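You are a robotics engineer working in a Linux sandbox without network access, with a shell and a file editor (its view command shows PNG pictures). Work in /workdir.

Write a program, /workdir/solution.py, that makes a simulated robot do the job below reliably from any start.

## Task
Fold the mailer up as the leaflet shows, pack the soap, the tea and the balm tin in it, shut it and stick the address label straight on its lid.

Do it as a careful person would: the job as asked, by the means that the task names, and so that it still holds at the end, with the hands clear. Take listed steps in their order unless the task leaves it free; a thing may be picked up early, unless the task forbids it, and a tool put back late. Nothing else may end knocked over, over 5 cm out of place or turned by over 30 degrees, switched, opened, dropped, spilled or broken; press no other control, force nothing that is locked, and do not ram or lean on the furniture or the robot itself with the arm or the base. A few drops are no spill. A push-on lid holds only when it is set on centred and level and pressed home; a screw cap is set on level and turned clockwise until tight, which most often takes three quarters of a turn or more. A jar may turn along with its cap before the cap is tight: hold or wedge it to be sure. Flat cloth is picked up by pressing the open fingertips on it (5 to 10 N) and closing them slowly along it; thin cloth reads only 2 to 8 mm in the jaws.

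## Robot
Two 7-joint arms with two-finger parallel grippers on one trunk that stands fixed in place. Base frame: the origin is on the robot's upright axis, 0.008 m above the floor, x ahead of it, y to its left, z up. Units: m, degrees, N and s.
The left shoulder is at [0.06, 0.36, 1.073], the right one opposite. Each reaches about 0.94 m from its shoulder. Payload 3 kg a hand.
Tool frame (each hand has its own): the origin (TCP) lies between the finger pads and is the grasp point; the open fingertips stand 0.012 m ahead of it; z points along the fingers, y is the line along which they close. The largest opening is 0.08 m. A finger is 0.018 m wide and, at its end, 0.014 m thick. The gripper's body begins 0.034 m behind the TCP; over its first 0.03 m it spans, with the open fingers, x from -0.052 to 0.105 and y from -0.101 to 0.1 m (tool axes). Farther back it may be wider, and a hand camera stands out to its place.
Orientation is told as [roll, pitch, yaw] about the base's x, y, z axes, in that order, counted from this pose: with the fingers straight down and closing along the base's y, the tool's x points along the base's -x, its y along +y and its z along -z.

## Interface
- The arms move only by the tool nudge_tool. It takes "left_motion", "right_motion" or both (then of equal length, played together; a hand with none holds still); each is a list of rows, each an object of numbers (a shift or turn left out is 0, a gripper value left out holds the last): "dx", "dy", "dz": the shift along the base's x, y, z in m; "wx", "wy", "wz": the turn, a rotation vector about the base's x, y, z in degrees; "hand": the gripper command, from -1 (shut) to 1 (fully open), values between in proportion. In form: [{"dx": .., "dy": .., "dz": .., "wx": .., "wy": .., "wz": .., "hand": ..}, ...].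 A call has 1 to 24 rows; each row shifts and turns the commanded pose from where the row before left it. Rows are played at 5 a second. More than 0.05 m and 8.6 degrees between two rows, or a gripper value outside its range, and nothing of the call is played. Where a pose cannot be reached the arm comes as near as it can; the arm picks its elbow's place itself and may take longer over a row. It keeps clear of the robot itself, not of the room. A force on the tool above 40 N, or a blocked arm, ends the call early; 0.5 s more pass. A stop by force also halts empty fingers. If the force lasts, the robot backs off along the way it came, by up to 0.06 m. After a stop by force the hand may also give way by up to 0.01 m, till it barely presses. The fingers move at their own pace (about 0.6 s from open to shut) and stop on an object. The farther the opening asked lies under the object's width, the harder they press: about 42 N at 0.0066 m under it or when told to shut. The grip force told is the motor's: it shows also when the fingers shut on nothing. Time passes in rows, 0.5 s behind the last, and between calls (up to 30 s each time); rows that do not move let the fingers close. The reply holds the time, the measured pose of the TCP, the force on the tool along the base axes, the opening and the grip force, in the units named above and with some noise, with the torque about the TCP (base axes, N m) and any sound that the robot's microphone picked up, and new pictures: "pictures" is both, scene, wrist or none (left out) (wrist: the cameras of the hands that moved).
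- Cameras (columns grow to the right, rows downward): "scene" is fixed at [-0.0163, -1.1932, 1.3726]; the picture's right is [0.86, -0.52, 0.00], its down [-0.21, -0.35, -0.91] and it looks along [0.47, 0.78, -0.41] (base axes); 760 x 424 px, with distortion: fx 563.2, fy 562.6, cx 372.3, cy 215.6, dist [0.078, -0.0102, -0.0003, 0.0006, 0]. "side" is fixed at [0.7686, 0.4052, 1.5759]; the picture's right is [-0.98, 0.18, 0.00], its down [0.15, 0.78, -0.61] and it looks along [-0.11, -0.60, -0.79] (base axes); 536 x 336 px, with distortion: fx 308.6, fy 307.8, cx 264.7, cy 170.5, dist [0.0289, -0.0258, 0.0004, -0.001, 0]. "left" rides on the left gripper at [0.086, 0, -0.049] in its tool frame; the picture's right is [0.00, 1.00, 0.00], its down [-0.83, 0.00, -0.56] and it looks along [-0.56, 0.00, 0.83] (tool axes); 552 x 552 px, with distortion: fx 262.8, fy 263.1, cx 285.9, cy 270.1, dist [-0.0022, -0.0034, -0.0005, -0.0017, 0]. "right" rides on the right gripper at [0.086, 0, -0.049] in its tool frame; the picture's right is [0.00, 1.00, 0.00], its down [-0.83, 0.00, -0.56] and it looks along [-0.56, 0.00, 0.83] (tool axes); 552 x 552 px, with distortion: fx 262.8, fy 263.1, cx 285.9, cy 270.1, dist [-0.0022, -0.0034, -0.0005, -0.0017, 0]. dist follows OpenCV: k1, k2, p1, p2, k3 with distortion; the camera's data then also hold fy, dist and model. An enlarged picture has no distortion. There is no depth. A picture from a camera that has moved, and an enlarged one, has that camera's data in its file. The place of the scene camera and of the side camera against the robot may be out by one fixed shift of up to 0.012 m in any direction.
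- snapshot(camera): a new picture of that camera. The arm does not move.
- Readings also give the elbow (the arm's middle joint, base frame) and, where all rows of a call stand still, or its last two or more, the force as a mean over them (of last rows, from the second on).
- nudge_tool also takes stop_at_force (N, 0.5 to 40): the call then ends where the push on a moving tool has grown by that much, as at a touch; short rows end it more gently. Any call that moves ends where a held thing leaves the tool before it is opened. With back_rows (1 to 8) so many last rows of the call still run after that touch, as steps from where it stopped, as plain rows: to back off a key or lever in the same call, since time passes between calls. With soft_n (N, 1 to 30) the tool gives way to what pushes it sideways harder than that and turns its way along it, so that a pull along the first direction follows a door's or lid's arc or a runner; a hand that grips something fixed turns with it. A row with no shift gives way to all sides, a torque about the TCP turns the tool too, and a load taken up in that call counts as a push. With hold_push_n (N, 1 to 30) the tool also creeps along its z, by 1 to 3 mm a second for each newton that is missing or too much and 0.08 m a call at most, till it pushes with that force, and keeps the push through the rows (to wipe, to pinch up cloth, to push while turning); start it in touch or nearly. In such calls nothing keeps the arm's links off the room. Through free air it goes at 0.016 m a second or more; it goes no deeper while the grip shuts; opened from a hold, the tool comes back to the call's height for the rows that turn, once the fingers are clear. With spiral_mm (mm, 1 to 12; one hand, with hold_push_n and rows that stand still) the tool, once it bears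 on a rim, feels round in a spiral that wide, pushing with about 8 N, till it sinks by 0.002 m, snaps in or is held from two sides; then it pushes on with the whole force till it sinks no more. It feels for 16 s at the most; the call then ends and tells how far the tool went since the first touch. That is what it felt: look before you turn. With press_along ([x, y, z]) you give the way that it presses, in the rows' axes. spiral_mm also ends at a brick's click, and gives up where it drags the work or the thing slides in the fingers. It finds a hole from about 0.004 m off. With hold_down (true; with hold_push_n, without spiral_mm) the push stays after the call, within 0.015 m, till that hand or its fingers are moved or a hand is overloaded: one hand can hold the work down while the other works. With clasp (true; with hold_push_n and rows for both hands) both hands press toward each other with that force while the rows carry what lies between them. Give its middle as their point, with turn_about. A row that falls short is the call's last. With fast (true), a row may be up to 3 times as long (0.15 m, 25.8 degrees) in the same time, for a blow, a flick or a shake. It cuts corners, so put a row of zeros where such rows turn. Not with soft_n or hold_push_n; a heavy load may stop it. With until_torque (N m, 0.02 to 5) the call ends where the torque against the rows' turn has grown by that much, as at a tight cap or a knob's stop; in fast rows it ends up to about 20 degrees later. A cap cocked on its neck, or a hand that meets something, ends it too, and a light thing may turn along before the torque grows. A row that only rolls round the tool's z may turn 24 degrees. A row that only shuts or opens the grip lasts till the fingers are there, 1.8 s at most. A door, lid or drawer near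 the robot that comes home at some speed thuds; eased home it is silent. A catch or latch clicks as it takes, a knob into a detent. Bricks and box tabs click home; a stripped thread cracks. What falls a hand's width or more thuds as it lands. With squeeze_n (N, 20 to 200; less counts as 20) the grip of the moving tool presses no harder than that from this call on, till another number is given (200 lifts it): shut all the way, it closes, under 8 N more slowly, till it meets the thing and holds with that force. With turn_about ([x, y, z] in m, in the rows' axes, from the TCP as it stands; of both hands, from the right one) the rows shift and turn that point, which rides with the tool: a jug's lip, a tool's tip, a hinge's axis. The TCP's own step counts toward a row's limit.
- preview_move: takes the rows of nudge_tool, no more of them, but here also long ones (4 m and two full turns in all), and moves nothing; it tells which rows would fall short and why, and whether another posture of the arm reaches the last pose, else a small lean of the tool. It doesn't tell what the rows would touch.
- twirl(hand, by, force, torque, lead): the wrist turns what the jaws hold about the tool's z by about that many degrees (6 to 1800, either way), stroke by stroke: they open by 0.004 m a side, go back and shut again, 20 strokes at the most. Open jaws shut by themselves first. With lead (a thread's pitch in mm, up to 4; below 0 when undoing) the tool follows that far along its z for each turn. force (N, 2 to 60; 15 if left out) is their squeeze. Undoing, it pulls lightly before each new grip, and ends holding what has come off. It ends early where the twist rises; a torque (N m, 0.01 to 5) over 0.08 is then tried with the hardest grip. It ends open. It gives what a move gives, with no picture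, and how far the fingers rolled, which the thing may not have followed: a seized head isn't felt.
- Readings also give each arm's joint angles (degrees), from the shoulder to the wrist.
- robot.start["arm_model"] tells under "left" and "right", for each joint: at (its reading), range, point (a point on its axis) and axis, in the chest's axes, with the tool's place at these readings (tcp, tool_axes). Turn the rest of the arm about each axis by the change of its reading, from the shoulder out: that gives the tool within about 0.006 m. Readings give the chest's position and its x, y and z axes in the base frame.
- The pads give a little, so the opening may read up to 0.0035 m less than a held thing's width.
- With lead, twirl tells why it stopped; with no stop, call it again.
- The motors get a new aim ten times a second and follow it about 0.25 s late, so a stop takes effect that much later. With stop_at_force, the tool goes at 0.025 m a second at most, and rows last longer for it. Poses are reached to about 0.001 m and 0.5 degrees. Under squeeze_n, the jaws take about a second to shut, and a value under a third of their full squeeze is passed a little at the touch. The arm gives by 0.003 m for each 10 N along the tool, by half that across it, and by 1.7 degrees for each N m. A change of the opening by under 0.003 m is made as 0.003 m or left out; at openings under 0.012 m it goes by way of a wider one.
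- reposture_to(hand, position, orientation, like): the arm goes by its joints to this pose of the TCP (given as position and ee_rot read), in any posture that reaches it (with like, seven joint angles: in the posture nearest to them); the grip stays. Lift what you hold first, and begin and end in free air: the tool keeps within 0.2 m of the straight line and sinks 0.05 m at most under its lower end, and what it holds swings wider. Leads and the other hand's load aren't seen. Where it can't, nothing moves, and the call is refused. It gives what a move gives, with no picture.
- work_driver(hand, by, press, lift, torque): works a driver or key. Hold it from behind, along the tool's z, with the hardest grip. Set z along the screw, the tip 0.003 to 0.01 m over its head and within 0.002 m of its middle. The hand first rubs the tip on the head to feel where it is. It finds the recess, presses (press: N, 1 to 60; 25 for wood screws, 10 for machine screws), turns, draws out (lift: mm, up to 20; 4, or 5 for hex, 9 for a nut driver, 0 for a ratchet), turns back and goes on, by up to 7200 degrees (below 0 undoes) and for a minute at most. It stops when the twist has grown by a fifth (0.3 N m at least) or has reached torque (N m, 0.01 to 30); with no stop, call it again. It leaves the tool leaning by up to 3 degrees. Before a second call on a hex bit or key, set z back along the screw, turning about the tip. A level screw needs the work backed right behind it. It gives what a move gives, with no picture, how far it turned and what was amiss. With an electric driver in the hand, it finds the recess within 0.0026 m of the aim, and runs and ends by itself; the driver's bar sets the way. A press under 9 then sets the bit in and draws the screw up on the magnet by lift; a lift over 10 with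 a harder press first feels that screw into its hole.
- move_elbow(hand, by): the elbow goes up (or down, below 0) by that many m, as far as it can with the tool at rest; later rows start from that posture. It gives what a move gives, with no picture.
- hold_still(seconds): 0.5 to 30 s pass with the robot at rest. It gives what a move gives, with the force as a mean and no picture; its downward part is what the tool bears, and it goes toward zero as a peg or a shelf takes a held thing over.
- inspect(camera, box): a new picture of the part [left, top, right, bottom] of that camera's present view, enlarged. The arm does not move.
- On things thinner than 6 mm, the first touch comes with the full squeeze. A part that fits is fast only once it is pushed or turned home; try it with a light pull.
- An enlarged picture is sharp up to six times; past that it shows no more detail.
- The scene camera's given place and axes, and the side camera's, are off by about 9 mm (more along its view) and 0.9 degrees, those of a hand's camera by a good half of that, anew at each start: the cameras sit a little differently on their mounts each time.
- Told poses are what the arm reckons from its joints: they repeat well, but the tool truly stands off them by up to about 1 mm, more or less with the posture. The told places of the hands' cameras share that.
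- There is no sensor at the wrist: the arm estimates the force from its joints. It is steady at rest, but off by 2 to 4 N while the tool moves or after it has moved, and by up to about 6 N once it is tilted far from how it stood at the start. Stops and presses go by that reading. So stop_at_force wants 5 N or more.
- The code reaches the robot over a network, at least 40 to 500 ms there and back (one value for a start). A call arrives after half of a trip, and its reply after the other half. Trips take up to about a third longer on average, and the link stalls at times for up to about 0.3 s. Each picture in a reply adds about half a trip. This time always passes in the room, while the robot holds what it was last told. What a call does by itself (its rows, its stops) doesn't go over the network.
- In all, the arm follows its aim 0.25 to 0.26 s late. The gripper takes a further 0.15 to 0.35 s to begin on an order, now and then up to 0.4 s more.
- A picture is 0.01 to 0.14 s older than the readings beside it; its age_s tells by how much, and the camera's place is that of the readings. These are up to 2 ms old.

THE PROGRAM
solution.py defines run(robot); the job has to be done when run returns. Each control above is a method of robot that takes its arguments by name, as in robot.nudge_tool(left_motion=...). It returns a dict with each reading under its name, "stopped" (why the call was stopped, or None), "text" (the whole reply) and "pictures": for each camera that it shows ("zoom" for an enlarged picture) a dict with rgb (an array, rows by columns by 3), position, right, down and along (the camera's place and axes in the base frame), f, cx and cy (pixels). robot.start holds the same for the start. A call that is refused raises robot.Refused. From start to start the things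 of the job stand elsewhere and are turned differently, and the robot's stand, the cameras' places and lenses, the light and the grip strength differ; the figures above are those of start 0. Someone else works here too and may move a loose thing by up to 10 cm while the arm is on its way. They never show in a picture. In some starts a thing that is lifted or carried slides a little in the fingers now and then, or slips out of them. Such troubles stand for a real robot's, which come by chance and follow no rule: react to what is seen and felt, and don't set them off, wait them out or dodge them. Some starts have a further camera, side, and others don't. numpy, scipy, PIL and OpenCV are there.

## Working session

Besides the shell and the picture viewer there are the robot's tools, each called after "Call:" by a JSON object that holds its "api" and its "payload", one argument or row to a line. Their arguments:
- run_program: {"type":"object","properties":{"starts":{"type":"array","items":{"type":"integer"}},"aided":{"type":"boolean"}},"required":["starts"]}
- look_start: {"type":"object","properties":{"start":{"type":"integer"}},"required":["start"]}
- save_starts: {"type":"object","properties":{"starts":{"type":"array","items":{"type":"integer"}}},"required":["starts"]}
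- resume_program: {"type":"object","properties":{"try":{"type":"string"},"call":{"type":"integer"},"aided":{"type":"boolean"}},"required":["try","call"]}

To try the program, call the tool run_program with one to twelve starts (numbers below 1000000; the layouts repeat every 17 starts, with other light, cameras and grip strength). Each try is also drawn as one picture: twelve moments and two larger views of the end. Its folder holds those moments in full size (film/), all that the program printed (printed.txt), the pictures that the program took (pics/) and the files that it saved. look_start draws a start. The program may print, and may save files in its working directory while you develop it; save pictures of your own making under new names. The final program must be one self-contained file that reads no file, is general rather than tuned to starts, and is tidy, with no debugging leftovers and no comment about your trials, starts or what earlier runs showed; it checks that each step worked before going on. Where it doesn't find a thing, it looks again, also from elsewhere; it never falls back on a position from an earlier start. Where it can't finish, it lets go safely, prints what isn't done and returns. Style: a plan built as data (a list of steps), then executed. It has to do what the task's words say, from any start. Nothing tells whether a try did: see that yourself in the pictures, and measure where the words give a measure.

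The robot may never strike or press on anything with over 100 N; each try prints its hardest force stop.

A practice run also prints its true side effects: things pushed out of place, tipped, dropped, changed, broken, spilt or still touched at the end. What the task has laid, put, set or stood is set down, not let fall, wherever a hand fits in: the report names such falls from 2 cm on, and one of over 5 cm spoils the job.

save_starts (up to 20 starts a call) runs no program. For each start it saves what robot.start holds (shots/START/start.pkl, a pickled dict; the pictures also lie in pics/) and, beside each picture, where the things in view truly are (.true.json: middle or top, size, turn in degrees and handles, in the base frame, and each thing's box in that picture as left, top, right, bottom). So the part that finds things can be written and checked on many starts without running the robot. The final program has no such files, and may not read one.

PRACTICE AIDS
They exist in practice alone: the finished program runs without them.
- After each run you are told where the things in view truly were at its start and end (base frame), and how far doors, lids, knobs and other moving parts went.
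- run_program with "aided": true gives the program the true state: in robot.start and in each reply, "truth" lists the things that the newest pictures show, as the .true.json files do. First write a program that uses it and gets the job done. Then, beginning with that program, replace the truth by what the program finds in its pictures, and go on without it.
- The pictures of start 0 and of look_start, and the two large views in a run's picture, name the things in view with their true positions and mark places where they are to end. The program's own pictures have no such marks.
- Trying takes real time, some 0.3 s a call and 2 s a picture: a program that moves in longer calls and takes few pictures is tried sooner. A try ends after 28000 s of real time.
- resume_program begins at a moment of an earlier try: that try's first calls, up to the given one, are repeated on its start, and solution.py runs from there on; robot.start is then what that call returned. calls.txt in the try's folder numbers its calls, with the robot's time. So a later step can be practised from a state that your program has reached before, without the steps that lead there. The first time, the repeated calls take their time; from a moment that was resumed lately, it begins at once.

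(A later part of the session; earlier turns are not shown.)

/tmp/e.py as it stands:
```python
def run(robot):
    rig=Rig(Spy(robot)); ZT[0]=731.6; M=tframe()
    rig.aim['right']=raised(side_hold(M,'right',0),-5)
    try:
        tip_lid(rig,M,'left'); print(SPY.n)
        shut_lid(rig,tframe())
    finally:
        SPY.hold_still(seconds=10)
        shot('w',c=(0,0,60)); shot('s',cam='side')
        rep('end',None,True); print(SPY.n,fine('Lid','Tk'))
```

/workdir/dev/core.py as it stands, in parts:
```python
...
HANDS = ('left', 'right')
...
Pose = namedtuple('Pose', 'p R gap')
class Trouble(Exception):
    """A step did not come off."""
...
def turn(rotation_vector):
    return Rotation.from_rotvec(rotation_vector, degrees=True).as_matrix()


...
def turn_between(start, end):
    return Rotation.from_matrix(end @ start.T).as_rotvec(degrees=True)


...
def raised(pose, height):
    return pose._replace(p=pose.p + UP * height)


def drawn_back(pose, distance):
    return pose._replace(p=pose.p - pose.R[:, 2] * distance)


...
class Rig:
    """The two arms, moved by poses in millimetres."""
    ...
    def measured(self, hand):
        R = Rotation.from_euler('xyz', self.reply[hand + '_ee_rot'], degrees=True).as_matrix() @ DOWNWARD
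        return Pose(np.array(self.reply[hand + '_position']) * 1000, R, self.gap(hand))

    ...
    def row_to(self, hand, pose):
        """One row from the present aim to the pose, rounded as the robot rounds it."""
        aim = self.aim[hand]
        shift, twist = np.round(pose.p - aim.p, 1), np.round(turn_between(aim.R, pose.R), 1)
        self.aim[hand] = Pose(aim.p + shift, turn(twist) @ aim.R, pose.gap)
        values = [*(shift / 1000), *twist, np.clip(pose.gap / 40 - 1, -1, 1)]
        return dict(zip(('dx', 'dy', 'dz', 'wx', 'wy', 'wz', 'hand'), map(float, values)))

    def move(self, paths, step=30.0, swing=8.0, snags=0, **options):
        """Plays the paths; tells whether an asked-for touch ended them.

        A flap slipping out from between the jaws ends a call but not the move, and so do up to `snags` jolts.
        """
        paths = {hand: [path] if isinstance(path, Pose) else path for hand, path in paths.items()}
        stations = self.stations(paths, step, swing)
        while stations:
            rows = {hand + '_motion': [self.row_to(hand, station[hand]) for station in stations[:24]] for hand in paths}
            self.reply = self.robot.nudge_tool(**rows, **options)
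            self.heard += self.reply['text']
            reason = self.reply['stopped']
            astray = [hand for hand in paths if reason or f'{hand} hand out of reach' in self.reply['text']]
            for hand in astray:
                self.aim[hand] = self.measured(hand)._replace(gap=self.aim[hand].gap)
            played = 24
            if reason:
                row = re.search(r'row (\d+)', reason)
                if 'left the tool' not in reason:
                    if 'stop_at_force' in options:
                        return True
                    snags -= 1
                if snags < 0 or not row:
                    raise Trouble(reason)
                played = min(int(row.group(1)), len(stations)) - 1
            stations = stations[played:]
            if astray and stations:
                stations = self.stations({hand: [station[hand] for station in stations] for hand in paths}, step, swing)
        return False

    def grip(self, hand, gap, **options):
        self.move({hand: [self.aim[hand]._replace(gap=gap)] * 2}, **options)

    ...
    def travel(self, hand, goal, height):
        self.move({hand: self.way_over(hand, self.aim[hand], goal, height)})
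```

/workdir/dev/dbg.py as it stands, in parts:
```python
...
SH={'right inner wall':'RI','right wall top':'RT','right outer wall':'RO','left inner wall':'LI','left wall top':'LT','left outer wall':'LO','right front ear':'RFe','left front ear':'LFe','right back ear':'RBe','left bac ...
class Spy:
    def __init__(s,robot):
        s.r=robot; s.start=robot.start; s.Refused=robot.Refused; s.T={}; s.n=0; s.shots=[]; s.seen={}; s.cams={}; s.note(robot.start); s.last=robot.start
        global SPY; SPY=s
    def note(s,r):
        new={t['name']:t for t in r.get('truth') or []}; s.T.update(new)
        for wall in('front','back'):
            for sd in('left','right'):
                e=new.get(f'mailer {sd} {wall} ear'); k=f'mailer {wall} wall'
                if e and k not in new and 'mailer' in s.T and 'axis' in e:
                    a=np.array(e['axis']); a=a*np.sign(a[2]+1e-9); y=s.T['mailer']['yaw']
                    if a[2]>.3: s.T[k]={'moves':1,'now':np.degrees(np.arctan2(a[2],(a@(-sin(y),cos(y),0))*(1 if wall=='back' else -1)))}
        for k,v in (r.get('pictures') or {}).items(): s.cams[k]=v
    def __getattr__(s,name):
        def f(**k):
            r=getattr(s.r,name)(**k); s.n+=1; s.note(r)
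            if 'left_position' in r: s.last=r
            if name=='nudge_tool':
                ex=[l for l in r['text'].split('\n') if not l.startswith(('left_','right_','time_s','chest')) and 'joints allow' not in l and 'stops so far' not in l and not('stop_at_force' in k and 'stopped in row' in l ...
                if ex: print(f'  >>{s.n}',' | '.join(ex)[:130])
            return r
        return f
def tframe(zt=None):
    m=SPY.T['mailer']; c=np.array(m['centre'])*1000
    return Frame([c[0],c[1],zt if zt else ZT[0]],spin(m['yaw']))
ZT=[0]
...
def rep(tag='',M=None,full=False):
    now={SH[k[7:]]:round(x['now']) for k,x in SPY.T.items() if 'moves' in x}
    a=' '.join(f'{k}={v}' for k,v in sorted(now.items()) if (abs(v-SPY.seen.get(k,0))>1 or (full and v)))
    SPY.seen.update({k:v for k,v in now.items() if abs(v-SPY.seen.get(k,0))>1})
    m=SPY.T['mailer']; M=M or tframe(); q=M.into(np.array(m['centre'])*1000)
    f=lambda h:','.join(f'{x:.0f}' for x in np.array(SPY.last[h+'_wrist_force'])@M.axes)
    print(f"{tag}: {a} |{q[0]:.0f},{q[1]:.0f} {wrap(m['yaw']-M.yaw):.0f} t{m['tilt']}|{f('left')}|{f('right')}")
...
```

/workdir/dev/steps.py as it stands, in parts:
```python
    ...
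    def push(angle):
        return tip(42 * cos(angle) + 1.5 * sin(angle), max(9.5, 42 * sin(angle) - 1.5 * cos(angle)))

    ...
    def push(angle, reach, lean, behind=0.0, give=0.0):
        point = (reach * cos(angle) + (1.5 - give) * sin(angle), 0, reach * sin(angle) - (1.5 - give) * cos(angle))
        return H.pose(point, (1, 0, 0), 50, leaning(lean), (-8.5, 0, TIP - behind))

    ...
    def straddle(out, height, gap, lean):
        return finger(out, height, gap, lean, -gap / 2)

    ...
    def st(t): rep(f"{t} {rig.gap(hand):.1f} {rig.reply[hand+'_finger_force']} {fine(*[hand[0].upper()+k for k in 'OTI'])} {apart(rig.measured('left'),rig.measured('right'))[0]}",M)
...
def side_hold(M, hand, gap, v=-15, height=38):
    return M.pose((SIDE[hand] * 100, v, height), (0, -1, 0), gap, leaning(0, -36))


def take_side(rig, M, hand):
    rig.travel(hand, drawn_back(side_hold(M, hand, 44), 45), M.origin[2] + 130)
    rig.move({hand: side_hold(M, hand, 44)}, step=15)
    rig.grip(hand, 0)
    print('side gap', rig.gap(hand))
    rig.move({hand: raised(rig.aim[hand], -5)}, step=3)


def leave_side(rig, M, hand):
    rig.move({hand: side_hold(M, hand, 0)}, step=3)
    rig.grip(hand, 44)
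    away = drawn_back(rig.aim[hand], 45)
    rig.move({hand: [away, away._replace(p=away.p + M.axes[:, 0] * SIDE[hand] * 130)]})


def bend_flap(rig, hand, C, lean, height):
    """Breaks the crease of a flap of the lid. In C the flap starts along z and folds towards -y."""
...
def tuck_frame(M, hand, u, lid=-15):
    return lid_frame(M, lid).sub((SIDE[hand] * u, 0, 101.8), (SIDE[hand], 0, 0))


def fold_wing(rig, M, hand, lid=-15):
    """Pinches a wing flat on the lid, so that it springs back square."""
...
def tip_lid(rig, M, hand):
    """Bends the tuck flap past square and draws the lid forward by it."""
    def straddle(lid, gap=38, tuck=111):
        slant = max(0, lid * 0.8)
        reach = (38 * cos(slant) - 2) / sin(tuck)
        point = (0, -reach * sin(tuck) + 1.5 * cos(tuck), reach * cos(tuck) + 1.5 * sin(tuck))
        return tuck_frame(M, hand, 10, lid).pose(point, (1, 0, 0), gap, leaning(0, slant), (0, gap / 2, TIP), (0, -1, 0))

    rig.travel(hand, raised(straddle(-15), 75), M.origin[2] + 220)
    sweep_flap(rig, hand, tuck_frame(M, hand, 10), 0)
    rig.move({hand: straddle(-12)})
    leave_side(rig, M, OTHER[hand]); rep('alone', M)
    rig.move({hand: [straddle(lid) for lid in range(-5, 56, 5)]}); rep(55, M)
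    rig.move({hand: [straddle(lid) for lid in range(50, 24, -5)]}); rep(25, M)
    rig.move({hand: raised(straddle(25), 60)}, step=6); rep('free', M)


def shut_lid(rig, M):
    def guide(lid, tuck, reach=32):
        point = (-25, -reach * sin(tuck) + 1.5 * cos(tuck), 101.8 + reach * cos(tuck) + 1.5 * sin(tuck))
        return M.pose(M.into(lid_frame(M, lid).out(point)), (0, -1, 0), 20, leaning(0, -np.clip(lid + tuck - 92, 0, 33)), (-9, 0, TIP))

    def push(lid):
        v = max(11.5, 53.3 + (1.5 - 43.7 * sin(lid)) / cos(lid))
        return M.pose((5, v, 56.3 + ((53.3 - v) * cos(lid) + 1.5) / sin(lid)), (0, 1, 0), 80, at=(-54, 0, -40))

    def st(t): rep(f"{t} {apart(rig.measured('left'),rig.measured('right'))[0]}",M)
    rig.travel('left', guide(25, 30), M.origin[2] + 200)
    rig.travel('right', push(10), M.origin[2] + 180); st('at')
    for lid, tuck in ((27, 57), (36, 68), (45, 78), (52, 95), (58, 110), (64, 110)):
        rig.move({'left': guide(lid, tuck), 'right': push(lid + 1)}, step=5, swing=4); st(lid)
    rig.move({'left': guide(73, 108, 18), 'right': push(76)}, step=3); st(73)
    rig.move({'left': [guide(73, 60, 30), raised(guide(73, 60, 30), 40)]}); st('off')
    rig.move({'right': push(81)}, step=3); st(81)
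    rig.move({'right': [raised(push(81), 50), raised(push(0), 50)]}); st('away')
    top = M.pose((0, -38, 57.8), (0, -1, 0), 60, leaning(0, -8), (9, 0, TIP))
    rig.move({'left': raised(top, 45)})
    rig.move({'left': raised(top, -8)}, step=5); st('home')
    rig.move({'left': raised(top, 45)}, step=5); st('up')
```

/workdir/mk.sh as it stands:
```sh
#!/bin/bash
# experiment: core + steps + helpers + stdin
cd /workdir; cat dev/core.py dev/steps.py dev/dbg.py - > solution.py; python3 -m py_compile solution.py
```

Call:
{"api": "resume_program", "payload": {
  "try": "070_start15",
  "call": 203,
  "aided": true
}}

```text
start 15: the program did not end by itself; ended at 34327 s after 38327 calls; force stops 0; side effects: none; picture: runs/071_start15/film.png
truly, at the start (base frame, m): mailer middle [0.647, -0.155, 0.733], turned -1.0 degrees; soap middle [0.563, 0.153, 0.743], turned -77.0 degrees; mailer inside top [0.648, -0.151, 0.735], turned -1.0 degrees; tea middle [0.764, 0.209, 0.743], turned -60.0 degrees; balm tin middle [0.639, -0.331, 0.742], turned 17.0 degrees; address label middle [0.814, -0.453, 0.807], turned -118.0 degrees; mailer left front ear middle [0.524, -0.232, 0.733], turned to -0.0 degrees (shut 90.0, open 0.0); mailer left inner wall middle [0.455, -0.153, 0.733], turned to -0.0 degrees (shut 90.0, open 0.0); mailer left wall top middle [0.486, -0.153, 0.733], turned to -0.0 degrees (shut 90.0, open 0.0); mailer left outer wall middle [0.516, -0.153, 0.733], turned to -0.0 degrees (shut 90.0, open 0.0); mailer left lid wing middle [0.538, 0.005, 0.733], turned to 0.0 degrees (shut 90.0, open 0.0); mailer left back ear middle [0.526, -0.075, 0.733], turned to 0.0 degrees (shut 90.0, open 0.0); mailer front wall middle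 [0.646, -0.235, 0.733], turned to -0.0 degrees (shut 90.0, open 0.0); mailer tuck flap middle [0.651, 0.078, 0.733], turned to -0.0 degrees (shut 90.0, open 0.0); mailer lid middle [0.65, 0.003, 0.733], turned to -0.0 degrees (shut 90.0, open 0.0); mailer back wall middle [0.649, -0.075, 0.733], turned to -0.0 degrees (shut 90.0, open 0.0)
truly, at the end (base frame, m): mailer middle [0.593, 0.0, 0.733], turned -90.0 degrees; soap middle [0.495, 0.296, 0.743], turned -45.0 degrees; tea middle [0.772, 0.238, 0.743], turned -84.0 degrees; balm tin middle [0.639, -0.331, 0.742], turned 17.0 degrees; address label middle [0.814, -0.453, 0.807], turned -118.0 degrees; mailer tuck flap middle [0.573, 0.0, 0.878], turned to 63.6 degrees (shut 90.0, open 0.0); mailer right lid wing middle [0.602, -0.091, 0.825], turned to 94.4 degrees (shut 90.0, open 0.0); mailer right wall top middle [0.593, -0.101, 0.789], turned to 83.8 degrees (shut 90.0, open 0.0); mailer lid middle [0.621, 0.0, 0.833], turned to 26.4 degrees (shut 90.0, open 0.0); mailer left lid wing middle [0.603, 0.09, 0.825], turned to 94.2 degrees (shut 90.0, open 0.0); mailer right inner wall middle [0.593, -0.097, 0.762], turned to 95.4 degrees (shut 90.0, open 0.0); mailer right outer wall middle [0.593, -0.104, 0.761], turned to 89.5 degrees (shut 90.0, open 0.0); mailer left wall top middle [0.593, 0.1, 0.789], turned to 80.6 degrees (shut 90.0, open 0.0); mailer front wall middle [0.54, 0.0, 0.76], turned to 89.6 degrees (shut 90.0, open 0.0); mailer left inner wall middle [0.593, 0.096, 0.762], turned to 98.6 degrees (shut 90.0, open 0.0); mailer left front ear middle [0.564, 0.1, 0.759], turned to 89.5 degrees (shut 90.0, open 0.0)
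truly, parts that move: mailer left front ear turns from 90 (shut) to 0 (open) degrees: -0 at the start, -0 to 89.5 on the way, 89.5 at the end; mailer left inner wall turns from 90 (shut) to 0 (open) degrees: -0 at the start, -0 to 100 on the way, 98.6 at the end; mailer left wall top turns from 90 (shut) to 0 (open) degrees: -0 at the start, -0 to 80.6 on the way, 80.6 at the end; mailer left outer wall turns from 90 (shut) to 0 (open) degrees: -0 at the start, -0 to 90.4 on the way, 89.6 at the end; mailer left lid wing turns from 90 (shut) to 0 (open) degrees: 0 at the start, -1.2 to 172 on the way, 94.2 at the end; mailer left back ear turns from 90 (shut) to 0 (open) degrees: 0 at the start, 0 to 0 on the way, 0 at the end; mailer front wall turns from 90 (shut) to 0 (open) degrees: -0 at the start, -0 to 89.6 on the way, 89.6 at the end; mailer tuck flap turns from 90 (shut) to 0 (open) degrees: -0 at the start, -0 to 108.5 on the way, 63.6 at the end
roached as far as the arm can: row 1 (row 1: joint 6, 7 at its end (1 is at the shoulder); short by 0.
  >>38310 right hand out of reach, approached as far as the arm can: row 1 (row 1: joint 6, 7 at its end (1 is at the shoulder); short by 0.
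  >>38311 right hand out of reach, approached as far as the arm can: row 1 (row 1: joint 6, 7 at its end (1 is at the shoulder); short by 0.
  >>38312 right hand out of reach, approached as far as the arm can: row 1 (row 1: joint 6, 7 at its end (1 is at the shoulder); short by 0.
  >>38313 right hand out of reach, approached as far as the arm can: row 1 (row 1: joint 6, 7 at its end (1 is at the shoulder); short by 0.
  >>38314 right hand out of reach, approached as far as the arm can: row 1 (row 1: joint 6, 7 at its end (1 is at the shoulder); short by 0.
  >>38315 right hand out of reach, approached as far as the arm can: row 1 (row 1: joint 6, 7 at its end (1 is at the shoulder); short by 0.
  >>38316 right hand out of reach, approached as far as the arm can: row 1 (row 1: joint 6, 7 at its end (1 is at the shoulder); short by 0.
  >>38317 right hand out of reach, approached as far as the arm can: row 1 (row 1: joint 6, 7 at its end (1 is at the shoulder); short by 0.
  >>38318 right hand out of reach, approached as far as the arm can: row 1 (row 1: joint 6, 7 at its end (1 is at the shoulder); short by 0.
  >>38319 right hand out of reach, approached as far as the arm can: row 1 (row 1: joint 6, 7 at its end (1 is at the shoulder); short by 0.
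  >>38320 right hand out of reach, approached as far as the arm can: row 1 (row 1: joint 6, 7 at its end (1 is at the shoulder); short by 0.
  >>38321 right hand out of reach, approached as far as the arm can: row 1 (row 1: joint 6, 7 at its end (1 is at the shoulder); short by 0.
  >>38322 right hand out of reach, approached as far as the arm can: row 1 (row 1: joint 6, 7 at its end (1 is at the shoulder); short by 0.
  >>38323 right hand out of reach, approached as far as the arm can: row 1 (row 1: joint 6, 7 at its end (1 is at the shoulder); short by 0.
  >>38324 right hand out of reach, approached as far as the arm can: row 1 (row 1: joint 6, 7 at its end (1 is at the shoulder); short by 0.
  >>38325 right hand out of reach, approached as far as the arm can: row 1 (row 1: joint 6, 7 at its end (1 is at the shoulder); short by 0.
  >>38326 right hand out of reach, approached as far as the arm can: row 1 (row 1: joint 6, 7 at its end (1 is at the shoulder); short by 0.
```

```bash
cd /workdir && head -22 runs/071_start15/printed.txt | cut -c1-200; python3 -c "
import pickle
s=pickle.load(open('shots/15/start.pkl','rb'))
for h in('left','right'):
    m=s['arm_model'][h]; print(h); print(m)
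"; du -sh runs/071_start15
```

```text
swept: B=91 F=90 LI=99 LO=90 LT=81 LW=94 Lid=-8 RI=96 RO=90 RT=84 RW=94 Tk=97 |0,0 0 t0|-2,2,11|-2,-1,10
alone: Lid=-3 Tk=108 |0,0 0 t0|-2,4,8|-2,-1,-1
55: Lid=55 Tk=98 |1,7 0 t0|-0,2,5|-1,-1,-0
  >>10 stopped in row 5 (left hand): the held thing left the tool; the commanded pose is now the measured one
25: Lid=38 Tk=77 |1,23 0 t0|-0,0,-1|-1,-1,-1
free: Lid=26 Tk=64 |0,23 0 t0|-2,-1,-0|-1,-1,-0
12
  >>14 right hand out of reach, approached as far as the arm can: row 9 (row 9: the arm would meet the other arm; short by 0.012 m and 8.
  >>15 right hand out of reach, approached as far as the arm can: row 7 (row 7: joint 6, 7 at its end (1 is at the shoulder); short by 0.
at 4:  |0,0 0 t0|0,2,1|0,-1,0
  >>16 right hand out of reach, approached as far as the arm can: row 2 (row 2: joint 6, 7 at its end (1 is at the shoulder); short by 0.
  >>17 right hand out of reach, approached as far as the arm can: row 2 (row 2: joint 6, 7 at its end (1 is at the shoulder); short by 0.
  >>18 right hand out of reach, approached as far as the arm can: row 2 (row 2: joint 6, 7 at its end (1 is at the shoulder); short by 0.
  >>19 right hand out of reach, approached as far as the arm can: row 2 (row 2: joint 6, 7 at its end (1 is at the shoulder); short by 0.
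  >>20 right hand out of reach, approached as far as the arm can: row 4 (row 4: joint 6, 7 at its end (1 is at the shoulder); short by 0.
  >>21 right hand out of reach, approached as far as the arm can: row 2 (row 2: joint 6, 7 at its end (1 is at the shoulder); short by 0.
  >>22 right hand out of reach, approached as far as the arm can: row 1 (row 1: joint 6, 7 at its end (1 is at the shoulder); short by 0.
  >>23 right hand out of reach, approached as far as the arm can: row 1 (row 1: joint 6, 7 at its end (1 is at the shoulder); short by 0.
  >>24 right hand out of reach, approached as far as the arm can: row 1 (row 1: joint 6, 7 at its end (1 is at the shoulder); short by 0.
  >>25 right hand out of reach, approached as far as the arm can: row 1 (row 1: joint 6, 7 at its end (1 is at the shoulder); short by 0.
  >>26 right hand out of reach, approached as far as the arm can: row 1 (row 1: joint 6, 7 at its end (1 is at the shoulder); short by 0.
  >>27 right hand out of reach, approached as far as the arm can: row 1 (row 1: joint 6, 7 at its end (1 is at the shoulder); short by 0.
left
{'at': [31.57, -14.4, 9.3, 135.42, 2.72, 58.79, 39.2], 'range': [[-164.0, 164.0], [-99.0, 99.0], [-164.0, 164.0], [6.0, 174.0], [-164.0, 164.0], [-33.0, 179.0], [-209.0, 119.0]], 'point': [[0.06, 0.36, 0.0], [0.06, 0.36, 0.0], [-0.0069, 0.4011, 0.3061], [0.0533, 0.3485, 0.3263], [0.3385, 0.1109, 0.198], [0.3385, 0.1109, 0.198], [0.4067, 0.0552, 0.091]], 'axis': [[0.0, 0.0, -1.0], [0.5236, 0.852, 0.0], [0.2118, -0.1302, -0.9686], [0.6501, 0.7588, 0.0402], [-0.663, 0.5407, 0.5178], [0.6318, 0.7751, -0.0004], [-0.0001, 0.0006, 1.0]], 'slides': [False, False, False, False, False, False, False], 'tcp': [0.4067, 0.0552, -0.009], 'tool_axes': [[-1.0, -0.0003, -0.0001], [-0.0003, 1.0, -0.0006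], [0.0001, -0.0006, -1.0]]}
right
{'at': [6.69, -23.27, 7.41, 144.5, 3.36, 58.69, 11.7], 'range': [[-164.0, 164.0], [-99.0, 99.0], [-164.0, 164.0], [6.0, 174.0], [-164.0, 164.0], [-33.0, 179.0], [-209.0, 119.0]], 'point': [[0.06, -0.36, 0.0], [0.06, -0.36, 0.0], [-0.064, -0.3746, 0.2903], [0.0094, -0.3552, 0.3226], [0.3714, -0.2751, 0.1931], [0.3714, -0.2751, 0.1931], [0.4575, -0.2572, 0.086]], 'axis': [[0.0, 0.0, 1.0], [-0.1166, 0.9932, 0.0], [-0.3924, -0.0461, 0.9187], [-0.2332, 0.9711, -0.0509], [0.8361, 0.1735, -0.5204], [-0.2038, 0.979, -0.0009], [-0.0006, -0.0011, -1.0]], 'slides': [False, False, False, False, False, False, False], 'tcp': [0.4575, -0.2574, -0.014], 'tool_axes': [[-1.0, -0.001, 0.0006], [-0.001, 1.0, -0.0011], [-0.0006, -0.0011, -1.0]]}
11M	runs/071_start15
```

```bash
cd /workdir && rm -f runs/071_start15/printed.txt; python3 - <<'E'
s=open('dev/core.py').read()
a=s.index("        while stations:"); b=s.index("    def grip(")
s=s[:a]+'''        for _ in range(len(stations) // 24 + 8):
            rows = {hand + '_motion': [self.row_to(hand, station[hand]) for station in stations[:24]] for hand in paths}
            self.reply = self.robot.nudge_tool(**rows, **options)
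            self.heard += self.reply['text']
            reason = self.reply['stopped']
            astray = [hand for hand in paths if reason or f'{hand} hand out of reach' in self.reply['text']]
            for hand in astray:
                asked, self.aim[hand] = self.aim[hand], self.measured(hand)._replace(gap=self.aim[hand].gap)
                if not reason and (np.linalg.norm(asked.p - self.aim[hand].p) > 25
                                   or np.linalg.norm(turn_between(asked.R, self.aim[hand].R)) > 15):
                    raise Trouble(f'the {hand} arm cannot reach')
            played = 24
            if reason:
                row = re.search(r'row (\\d+)', reason)
                if 'left the tool' not in reason:
                    if 'stop_at_force' in options:
                        return True
                    snags -= 1
                if snags < 0 or not row:
                    raise Trouble(reason)
                played = min(int(row.group(1)), len(stations)) - 1
            stations = stations[played:]
            if not stations:
                return False
            if astray:
                stations = self.stations({hand: [station[hand] for station in stations] for hand in paths}, step, swing)
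        raise Trouble('a move kept being stopped')

'''+s[b:]
open('dev/core.py','w').write(s)
s=open('dev/dbg.py').read()
s=s.replace("            r=getattr(s.r,name)(**k); s.n+=1","            if s.n>1200 or time.time()-T0>1200: raise SystemExit('watchdog')\n            r=getattr(s.r,name)(**k); s.n+=1").replace("class Spy:","import time; T0=time.time()\nclass Spy:")
open('dev/dbg.py','w').write(s)
s=open('dev/steps.py').read()
a=s.index("    rig.move({hand: [straddle(lid) for lid in range(-5, 56"); b=s.index("def shut_lid")
s=s[:a]+'''    rig.move({hand: [straddle(lid) for lid in range(-3, 43, 5)]}); rep(42, M)
    rig.move({hand: [straddle(42)._replace(gap=gap) for gap in (50, 65, 80, 80)] + [raised(straddle(35), 70)._replace(gap=80)]}, step=6); rep('free', M)


'''+s[b:]
a=s.index("    rig.travel('left', guide(25, 30)"); b=s.index("        rig.move({'left': guide(lid, tuck), 'right'")
s=s[:a]+'''    rig.travel('left', guide(22, 25), M.origin[2] + 200)
    rig.move({'left': [guide(lid, tuck) for lid, tuck in ((26, 57), (36, 65), (48, 71))]}, step=5, swing=4); st('alone')
    rig.travel('right', push(15), M.origin[2] + 140); st('at')
    rig.move({'right': [push(45), push(49)]}, step=8); st('stop')
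    for lid, tuck in ((53, 92), (58, 110), (64, 110)):
'''+s[b:]
open('dev/steps.py','w').write(s)
E
grep -n "while" dev/*.py; ./mk.sh < /tmp/e.py
```

```text
(no output)
```

Call:
{"api": "resume_program", "payload": {
  "try": "070_start15",
  "call": 203,
  "aided": true
}}

```text
start 15: the program crashed; ended at 471 s after 18 calls; force stops 0; side effects: order box flap is still touched; picture: runs/072_start15/film.png
truly, at the start (base frame, m): mailer middle [0.647, -0.155, 0.733], turned -1.0 degrees; soap middle [0.563, 0.153, 0.743], turned -77.0 degrees; mailer inside top [0.648, -0.151, 0.735], turned -1.0 degrees; tea middle [0.764, 0.209, 0.743], turned -60.0 degrees; balm tin middle [0.639, -0.331, 0.742], turned 17.0 degrees; address label middle [0.814, -0.453, 0.807], turned -118.0 degrees; mailer left front ear middle [0.524, -0.232, 0.733], turned to -0.0 degrees (shut 90.0, open 0.0); mailer left inner wall middle [0.455, -0.153, 0.733], turned to -0.0 degrees (shut 90.0, open 0.0); mailer left wall top middle [0.486, -0.153, 0.733], turned to -0.0 degrees (shut 90.0, open 0.0); mailer left outer wall middle [0.516, -0.153, 0.733], turned to -0.0 degrees (shut 90.0, open 0.0); mailer left lid wing middle [0.538, 0.005, 0.733], turned to 0.0 degrees (shut 90.0, open 0.0); mailer left back ear middle [0.526, -0.075, 0.733], turned to 0.0 degrees (shut 90.0, open 0.0); mailer front wall middle [0.646, -0.235, 0.733], turned to -0.0 degrees (shut 90.0, open 0.0); mailer tuck flap middle [0.651, 0.078, 0.733], turned to -0.0 degrees (shut 90.0, open 0.0); mailer lid middle [0.65, 0.003, 0.733], turned to -0.0 degrees (shut 90.0, open 0.0); mailer back wall middle [0.649, -0.075, 0.733], turned to -0.0 degrees (shut 90.0, open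 0.0)
truly, at the end (base frame, m): mailer middle [0.571, -0.001, 0.733], turned -90.0 degrees; soap middle [0.495, 0.296, 0.743], turned -45.0 degrees; mailer inside top [0.575, -0.001, 0.735], turned -90.0 degrees; tea middle [0.772, 0.238, 0.743], turned -84.0 degrees; balm tin middle [0.639, -0.331, 0.742], turned 17.0 degrees; address label middle [0.814, -0.453, 0.807], turned -118.0 degrees; mailer tuck flap middle [0.536, -0.001, 0.851], turned to 83.1 degrees (shut 90.0, open 0.0); mailer right lid wing middle [0.573, -0.092, 0.814], turned to 94.4 degrees (shut 90.0, open 0.0); mailer right wall top middle [0.571, -0.101, 0.789], turned to 83.8 degrees (shut 90.0, open 0.0); mailer lid middle [0.589, -0.001, 0.826], turned to 40.0 degrees (shut 90.0, open 0.0); mailer front wall middle [0.519, -0.001, 0.76], turned to 89.6 degrees (shut 90.0, open 0.0); mailer left lid wing middle [0.574, 0.089, 0.814], turned to 94.3 degrees (shut 90.0, open 0.0); mailer right outer wall middle [0.571, -0.105, 0.761], turned to 89.5 degrees (shut 90.0, open 0.0); mailer right inner wall middle [0.571, -0.098, 0.762], turned to 95.5 degrees (shut 90.0, open 0.0); mailer right back ear middle [0.6, -0.101, 0.759], turned to 89.5 degrees (shut 90.0, open 0.0); mailer left wall top middle [0.572, 0.099, 0.789], turned to 80.6 degrees (shut 90.0, open 0.0)
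truly, parts that move: mailer left front ear turns from 90 (shut) to 0 (open) degrees: -0 at the start, -6.3 to 172 on the way, 89.5 at the end; mailer left inner wall turns from 90 (shut) to 0 (open) degrees: -0 at the start, -1.7 to 105 on the way, 98.6 at the end; mailer left wall top turns from 90 (shut) to 0 (open) degrees: -0 at the start, -2.1 to 99.2 on the way, 80.6 at the end; mailer left outer wall turns from 90 (shut) to 0 (open) degrees: -0 at the start, -6.6 to 90.4 on the way, 89.6 at the end; mailer left lid wing turns from 90 (shut) to 0 (open) degrees: 0 at the start, -1.5 to 172 on the way, 94.3 at the end; mailer left back ear turns from 90 (shut) to 0 (open) degrees: 0 at the start, -18.3 to 158.2 on the way, 89.5 at the end; mailer front wall turns from 90 (shut) to 0 (open) degrees: -0 at the start, -0 to 138.5 on the way, 89.6 at the end; mailer tuck flap turns from 90 (shut) to 0 (open) degrees: -0 at the start, -0 to 108.7 on the way, 83.1 at the end
swept: B=91 F=90 LBe=90 LT=81 LW=94 Lid=-8 RBe=90 RFe=90 RI=96 RO=90 RT=84 RW=94 Tk=95 |0,0 0 t0|-1,2,10|-2,-2,11
alone: Lid=-2 Tk=109 |0,0 0 t0|-1,2,9|-2,-2,0
42: LFe=90 LI=99 Lid=42 Tk=100 |1,7 -1 t0|-1,2,6|-1,-1,0
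free: Lid=19 Tk=64 |1,-0 0 t0|0,3,-0|-1,-1,0
10
alone 52: LO=90 Lid=43 Tk=80 |0,0 0 t0|-1,3,3|-1,-2,1
  >>13 right hand out of reach, approached as far as the arm can: row 14 (row 14: joint 6, 7 at its end (1 is at the shoulder); short by 
end: B=91 F=90 LBe=90 LFe=90 LI=99 LO=90 LT=81 LW=94 Lid=40 RBe=90 RFe=90 RI=96 RO=90 RT=84 RW=94 Tk=83 |0,0 0 t0|0,2,3|0,-1,-0
18 Tk=83.1 Lid=40.0
Traceback (most recent call last):
  File "solution.py", line 682, in run
    shut_lid(rig,tframe())
    ~~~~~~~~^^^^^^^^^^^^^^
  File "solution.py", line 553, in shut_lid
    rig.travel('right', push(15), M.origin[2] + 140); st('at')
    ~~~~~~~~~~^^^^^^^^^^^^^^^^^^^^^^^^^^^^^^^^^^^^^^
  File "solution.py", line 218, in travel
    self.move({hand: self.way_over(hand, self.aim[hand], goal, height)})
    ~~~~~~~~~^^^^^^^^^^^^^^^^^^^^^^^^^^^^^^^^^^^^^^^^^^^^^^^^^^^^^^^^^^^
  File "solution.py", line 163, in move
    raise Trouble(f'the {hand} arm cannot reach')
<run_path>.Trouble: the right arm cannot reach
```

```bash
cd /workdir && python3 - <<'E'
s=open('dev/dbg.py').read()
s=s.replace("            if 'left_position' in r: s.last=r\n","""            if 'left_position' in r:
                s.last=r
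                with open('joints.txt','a') as fh: print(s.n,name[:5],'|'.join(' '.join(f'{a:4.0f}' for a in r[h+'_joint angles']) for h in HANDS),' '.join(f'{np.linalg.norm(r[h+"_wrist_force"]):2.0f}' for h in HANDS),'/'.join(x.name for x in traceback.extract_stack()[4:-1] if x.name not in('move','run','<module>'))[-50:],file=fh)
""").replace("import time;","import time,traceback;")
open('dev/dbg.py','w').write(s)
E
cat > /tmp/e2.py <<'E'
def run(robot):
    rig=Rig(Spy(robot)); ZT[0]=731.6; M=tframe()
    take_side(rig,M,'left')
    bend_flap(rig,'right',tuck_frame(M,'right',58),0,M.origin[2]+230)
    fold_wing(rig,M,'right')
    leave_side(rig,M,'left')
    take_side(rig,M,'right')
    fold_wing(rig,M,'left'); print(SPY.n)
    r=robot.preview_move(left_motion=[{'dz':.1},{'dx':.6}]); print({k:v for k,v in r.items() if k!='truth'})
E
./mk.sh < /tmp/e2.py
```

```text
(no output)
```

Call:
{"api": "resume_program", "payload": {
  "try": "066_start15",
  "call": 162,
  "aided": true
}}

```text
start 15: the program crashed; ended at 406 s after 34 calls; force stops 0; side effects: order box left dust is still touched; order box right side is still touched; order box right inner is still touched; picture: runs/073_start15/film.png
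truly, at the start (base frame, m): mailer middle [0.647, -0.155, 0.733], turned -1.0 degrees; soap middle [0.563, 0.153, 0.743], turned -77.0 degrees; mailer inside top [0.648, -0.151, 0.735], turned -1.0 degrees; tea middle [0.764, 0.209, 0.743], turned -60.0 degrees; balm tin middle [0.639, -0.331, 0.742], turned 17.0 degrees; address label middle [0.814, -0.453, 0.807], turned -118.0 degrees; mailer left front ear middle [0.524, -0.232, 0.733], turned to -0.0 degrees (shut 90.0, open 0.0); mailer left inner wall middle [0.455, -0.153, 0.733], turned to -0.0 degrees (shut 90.0, open 0.0); mailer left wall top middle [0.486, -0.153, 0.733], turned to -0.0 degrees (shut 90.0, open 0.0); mailer left outer wall middle [0.516, -0.153, 0.733], turned to -0.0 degrees (shut 90.0, open 0.0); mailer left lid wing middle [0.538, 0.005, 0.733], turned to 0.0 degrees (shut 90.0, open 0.0); mailer left back ear middle [0.526, -0.075, 0.733], turned to 0.0 degrees (shut 90.0, open 0.0); mailer front wall middle [0.646, -0.235, 0.733], turned to -0.0 degrees (shut 90.0, open 0.0); mailer tuck flap middle [0.651, 0.078, 0.733], turned to -0.0 degrees (shut 90.0, open 0.0); mailer lid middle [0.65, 0.003, 0.733], turned to -0.0 degrees (shut 90.0, open 0.0); mailer back wall middle [0.649, -0.075, 0.733], turned to -0.0 degrees (shut 90.0, open 0.0)
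truly, at the end (base frame, m): mailer middle [0.57, 0.0, 0.733], turned -90.0 degrees; soap middle [0.495, 0.296, 0.743], turned -45.0 degrees; mailer inside top [0.574, 0.0, 0.735], turned -90.0 degrees; tea middle [0.772, 0.238, 0.743], turned -84.0 degrees; balm tin middle [0.639, -0.331, 0.742], turned 17.0 degrees; address label middle [0.814, -0.453, 0.807], turned -118.0 degrees; mailer left lid wing middle [0.619, 0.097, 0.843], turned to 75.8 degrees (shut 90.0, open 0.0); mailer right front ear middle [0.54, -0.1, 0.76], turned to 89.5 degrees (shut 90.0, open 0.0); mailer right wall top middle [0.57, -0.1, 0.789], turned to 83.9 degrees (shut 90.0, open 0.0); mailer right inner wall middle [0.57, -0.097, 0.762], turned to 96.5 degrees (shut 90.0, open 0.0); mailer right outer wall middle [0.57, -0.103, 0.761], turned to 89.6 degrees (shut 90.0, open 0.0); mailer right back ear middle [0.6, -0.1, 0.759], turned to 89.5 degrees (shut 90.0, open 0.0); mailer left wall top middle [0.57, 0.1, 0.789], turned to 80.7 degrees (shut 90.0, open 0.0); mailer left back ear middle [0.6, 0.1, 0.759], turned to 89.5 degrees (shut 90.0, open 0.0); mailer right lid wing middle [0.618, -0.09, 0.843], turned to 94.7 degrees (shut 90.0, open 0.0); mailer left inner wall middle [0.57, 0.097, 0.762], turned to 98.5 degrees (shut 90.0, open 0.0)
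truly, parts that move: mailer left front ear turns from 90 (shut) to 0 (open) degrees: -0 at the start, -6.3 to 172 on the way, 89.5 at the end; mailer left inner wall turns from 90 (shut) to 0 (open) degrees: -0 at the start, -1.7 to 105 on the way, 98.5 at the end; mailer left wall top turns from 90 (shut) to 0 (open) degrees: -0 at the start, -2.1 to 99.2 on the way, 80.7 at the end; mailer left outer wall turns from 90 (shut) to 0 (open) degrees: -0 at the start, -6.6 to 90.4 on the way, 89.6 at the end; mailer left lid wing turns from 90 (shut) to 0 (open) degrees: 0 at the start, -1.5 to 75.8 on the way, 75.8 at the end; mailer left back ear turns from 90 (shut) to 0 (open) degrees: 0 at the start, -18.3 to 158.2 on the way, 89.5 at the end; mailer front wall turns from 90 (shut) to 0 (open) degrees: -0 at the start, -0 to 138.5 on the way, 89.5 at the end; mailer tuck flap turns from 90 (shut) to 0 (open) degrees: -0 at the start, -0.1 to 49.1 on the way, 40.6 at the end
side gap 9.700000000000001
bent: B=90 F=90 LBe=90 LFe=90 LI=100 LO=90 LT=81 Lid=-16 Tk=41 |0,0 0 t0|-1,-1,10|-0,-1,-0
bent: RBe=90 RI=96 RO=90 RT=84 RW=40 |0,0 0 t0|-3,-2,11|-3,1,-0
swept: RW=103 |0,0 0 t1|-3,-1,11|3,-0,-1
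flat 5.6: RW=172 |0,0 0 t1|-3,2,10|2,-0,-0
rest: RW=95 |1,-0 0 t0|-2,2,10|-2,0,-1
  >>25 left hand out of reach, approached as far as the arm can: row 7 (row 7: joint 6 at its end (1 is at the shoulder); short by 0.005 
side gap 9.700000000000001
  >>34 left hand out of reach, approached as far as the arm can: row 10 (row 10: the arm would meet the other arm; short by 0.002 m and 4
Traceback (most recent call last):
  File "solution.py", line 686, in run
    fold_wing(rig,M,'left'); print(SPY.n)
    ~~~~~~~~~^^^^^^^^^^^^^^
  File "solution.py", line 518, in fold_wing
    bend_flap(rig, hand, C, 32, M.origin[2] + 230)
    ~~~~~~~~~^^^^^^^^^^^^^^^^^^^^^^^^^^^^^^^^^^^^^
  File "solution.py", line 491, in bend_flap
    rig.move({hand: [hold(angle, 0) for angle in [*range(8, 89, 8), *range(80, 47, -8)]]})
    ~~~~~~~~^^^^^^^^^^^^^^^^^^^^^^^^^^^^^^^^^^^^^^^^^^^^^^^^^^^^^^^^^^^^^^^^^^^^^^^^^^^^^^
  File "solution.py", line 163, in move
    raise Trouble(f'the {hand} arm cannot reach')
<run_path>.Trouble: the left arm cannot reach
```

```bash
cd /workdir && cat runs/073_start15/joints.txt | grep -v grip
```

```text
1 nudge   86   41  -52  145  -14  -20   63|  38   14  -26  131   11   37    5  2  1 take_side/travel
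2 nudge   78   48  -47  138  -17  -22   67|  38   14  -26  131   11   37    5  2  1 take_side
4 nudge   78   49  -47  138  -17  -22   67|  38   14  -26  131   11   37    5 13  1 take_side
5 nudge   78   49  -47  138  -17  -22   67|  31   39   -8   77   12   79  -70 13  2 bend_flap/travel
6 nudge   78   49  -47  138  -17  -22   67|  31   39   -8   83   12   73  -71 11  2 bend_flap
8 nudge   78   49  -47  138  -17  -22   67|  20   23    6  119  -66   17   -5 11  4 bend_flap
10 nudge   78   49  -47  138  -17  -22   67|  19   15    9  125  -60   19  -10 10  1 bend_flap
11 nudge   78   49  -47  138  -16  -22   67| -19   23   32  115   48   50   42 13  1 fold_wing/bend_flap/travel
12 nudge   78   49  -47  138  -16  -22   67| -18   39   27  107   53   58   65 14  2 fold_wing/bend_flap/travel
13 nudge   78   49  -47  138  -16  -22   67| -16   42   29  107   53   53   64 11  1 fold_wing/bend_flap
15 nudge   78   49  -47  138  -16  -23   67|  53   29  -30  124  121   33   62 10  4 fold_wing/bend_flap
17 nudge   78   49  -47  138  -16  -23   67|  53   20  -32  131  117   31   62 11  3 fold_wing/bend_flap
18 nudge   78   49  -47  138  -16  -22   67|  33   43  -31  104   83   82   55 10  1 fold_wing/sweep_flap
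19 nudge   78   49  -47  138  -16  -22   67|  37   41  -30  107   86   78   56 12  3 fold_wing/sweep_flap
20 nudge   78   49  -47  138  -16  -23   67|  37   43  -28  104   87   77   57  9  3 fold_wing
22 nudge   78   49  -47  138  -17  -22   67|  34   39  -32  111   83   81   52 10  3 fold_wing
23 nudge   78   48  -47  138  -17  -22   67|  34   39  -32  111   83   81   52  2  2 leave_side
25 nudge   58   32  -36  154    0  -33   31|  34   39  -32  111   83   81   52  2  2 leave_side
26 nudge   58   32  -36  154    0  -33   31|  96   49  -49  127  122    3  -57  3  2 take_side/travel
27 nudge   58   32  -36  154    0  -33   31|  92   58  -48  121  124    7  -57  3  2 take_side
29 nudge   58   32  -36  154    0  -33   31|  92   58  -48  121  125    7  -57  3 12 take_side
30 nudge   46   39  -50  107   85   92   60|  92   58  -48  121  125    7  -57  5 11 fold_wing/bend_flap/travel
31 nudge   43   47  -46  105   90   92   55|  92   58  -48  121  125    7  -57  4 12 fold_wing/bend_flap/travel
32 nudge   45   48  -43  105   92   88   55|  92   58  -48  121  125    7  -57  6 12 fold_wing/bend_flap
34 nudge   65   36  -35  114  157    6   54|  92   58  -48  121  124    7  -57  4 11 fold_wing/bend_flap
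```

```bash
cd /workdir && cat > dev/arm.py <<'E'


class Arm:
    """The joints of one arm, from the model that the robot tells at the start."""

    def __init__(self, start, hand):
        model, chest = start['arm_model'][hand], np.array(start['chest position']) * 1000
        self.zero, self.range = np.array(model['at']), np.array(model['range'])
        self.points, self.axes = chest + np.array(model['point']) * 1000, np.array(model['axis'])
        self.tool = Pose(chest + np.array(model['tcp']) * 1000, np.array(model['tool_axes']).T, 0)
        self.outward = 1 if hand == 'left' else -1

    def forward(self, joints):
        """The tool's pose, and a point on the axis and the axis of each joint."""
        R, shift, points, axes = np.eye(3), np.zeros(3), [], []
        for point, axis, swing in zip(self.points, self.axes, turn(self.axes * (joints - self.zero)[:, None])):
            points.append(R @ point + shift)
            axes.append(R @ axis)
            R, shift = R @ swing, shift + R @ (point - swing @ point)
        return Pose(R @ self.tool.p + shift, R @ self.tool.R, 0), np.array(points), np.array(axes)
E
cat > /tmp/o.py <<'E'
exec(open('/workdir/dev/fake.py').read()+open('/workdir/dev/arm.py').read())
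import pickle
S=pickle.load(open('/workdir/shots/15/start.pkl','rb')); print([k for k in S if 'chest' in k])
A={h:Arm(S,h) for h in HANDS}
J=[l for l in open('/workdir/runs/073_start15/joints.txt')]
Q=[np.array(l.replace('|',' ').split()[2:16],float).reshape(2,7) for l in J]
class F2(Fake):
    calls=[]
    def move(s,paths,step=30,swing=8,**k):
        paths={h:[p] if isinstance(p,Pose) else p for h,p in paths.items()}
        st=s.stations(paths,step,swing); s.aim.update(st[-1])
        s.calls+= [st[i:i+24] for i in range(0,len(st),24)]
rig=F2(); M=tframe(); rig.aim['right']=A['right'].forward(Q[0][1])[0]._replace(gap=40); rig.aim['left']=drawn_back(side_hold(M,'left',44),45)
take_side(rig,M,'left')
bend_flap(rig,'right',tuck_frame(M,'right',58),0,M.origin[2]+230)
fold_wing(rig,M,'right')
leave_side(rig,M,'left')
take_side(rig,M,'right')
fold_wing(rig,M,'left')
def ik(a,q,goal,pull,q0):
    for it in range(6):
        p,P,X=a.forward(q); e=np.r_[(goal.p-p.p)/1000,np.radians(turn_between(p.R,goal.R))]
        Jm=np.c_[np.cross(X,(p.p-P)/1000),X].T; Ji=Jm.T@np.linalg.inv(Jm@Jm.T+1e-4*np.eye(6))
        q=q+np.degrees(Ji@e)+(np.eye(7)-Ji@Jm)@(q0-q)*pull*(it==0)
    return q
for n in (2,5,8,11,12,15,18,26,30):
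    st=rig.calls[n-1]; h=list(st[0])[0]; k=HANDS.index(h); q=Q[n-2][k]
    for s in st: q=ik(A[h],q,s[h],0,q)
    print(n,h,len(st),'err',np.linalg.norm(A[h].forward(Q[n-1][k])[0].p-st[-1][h].p).round(),Q[n-2][k],Q[n-1][k],q.round())
E
python3 /tmp/o.py
```

```text
['chest position', 'chest axes']
side gap 0
side gap 0
2 left 3 err 2.0 [ 86.  41. -52. 145. -14. -20.  63.] [ 78.  48. -47. 138. -17. -22.  67.] [ 77.  48. -46. 138. -15. -22.  65.]
5 right 16 err 11.0 [ 38.  14. -26. 131.  11.  37.   5.] [ 31.  39.  -8.  77.  12.  79. -70.] [ 31.  39.  -9.  77.  12.  79. -70.]
8 right 16 err 3.0 [ 31.  39.  -8.  83.  12.  73. -71.] [ 20.  23.   6. 119. -66.  17.  -5.] [ 57.  26. -32. 123. -31.   6. -28.]
11 right 24 err 4.0 [ 19.  15.   9. 125. -60.  19. -10.] [-19.  23.  32. 115.  48.  50.  42.] [-19.  23.  33. 115.  48.  50.  41.]
12 right 9 err 6.0 [-19.  23.  32. 115.  48.  50.  42.] [-18.  39.  27. 107.  53.  58.  65.] [-19.  39.  27. 108.  53.  58.  65.]
15 right 16 err 5.0 [-16.  42.  29. 107.  53.  53.  64.] [ 53.  29. -30. 124. 121.  33.  62.] [-19.  38.  45. 114. 134.   3.  21.]
18 right 7 err 3.0 [ 53.  20. -32. 131. 117.  31.  62.] [ 33.  43. -31. 104.  83.  82.  55.] [ 33.  43. -31. 104.  83.  82.  55.]
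26 right 21 err 3.0 [ 34.  39. -32. 111.  83.  81.  52.] [ 96.  49. -49. 127. 122.   3. -57.] [ 52.  32.  -6. 138.  57. -27. -11.]
30 left 24 err 2.0 [ 58.  32. -36. 154.   0. -33.  31.] [ 46.  39. -50. 107.  85.  92.  60.] [ 138.  -41. -126.  111.   35.   52.   79.]
```

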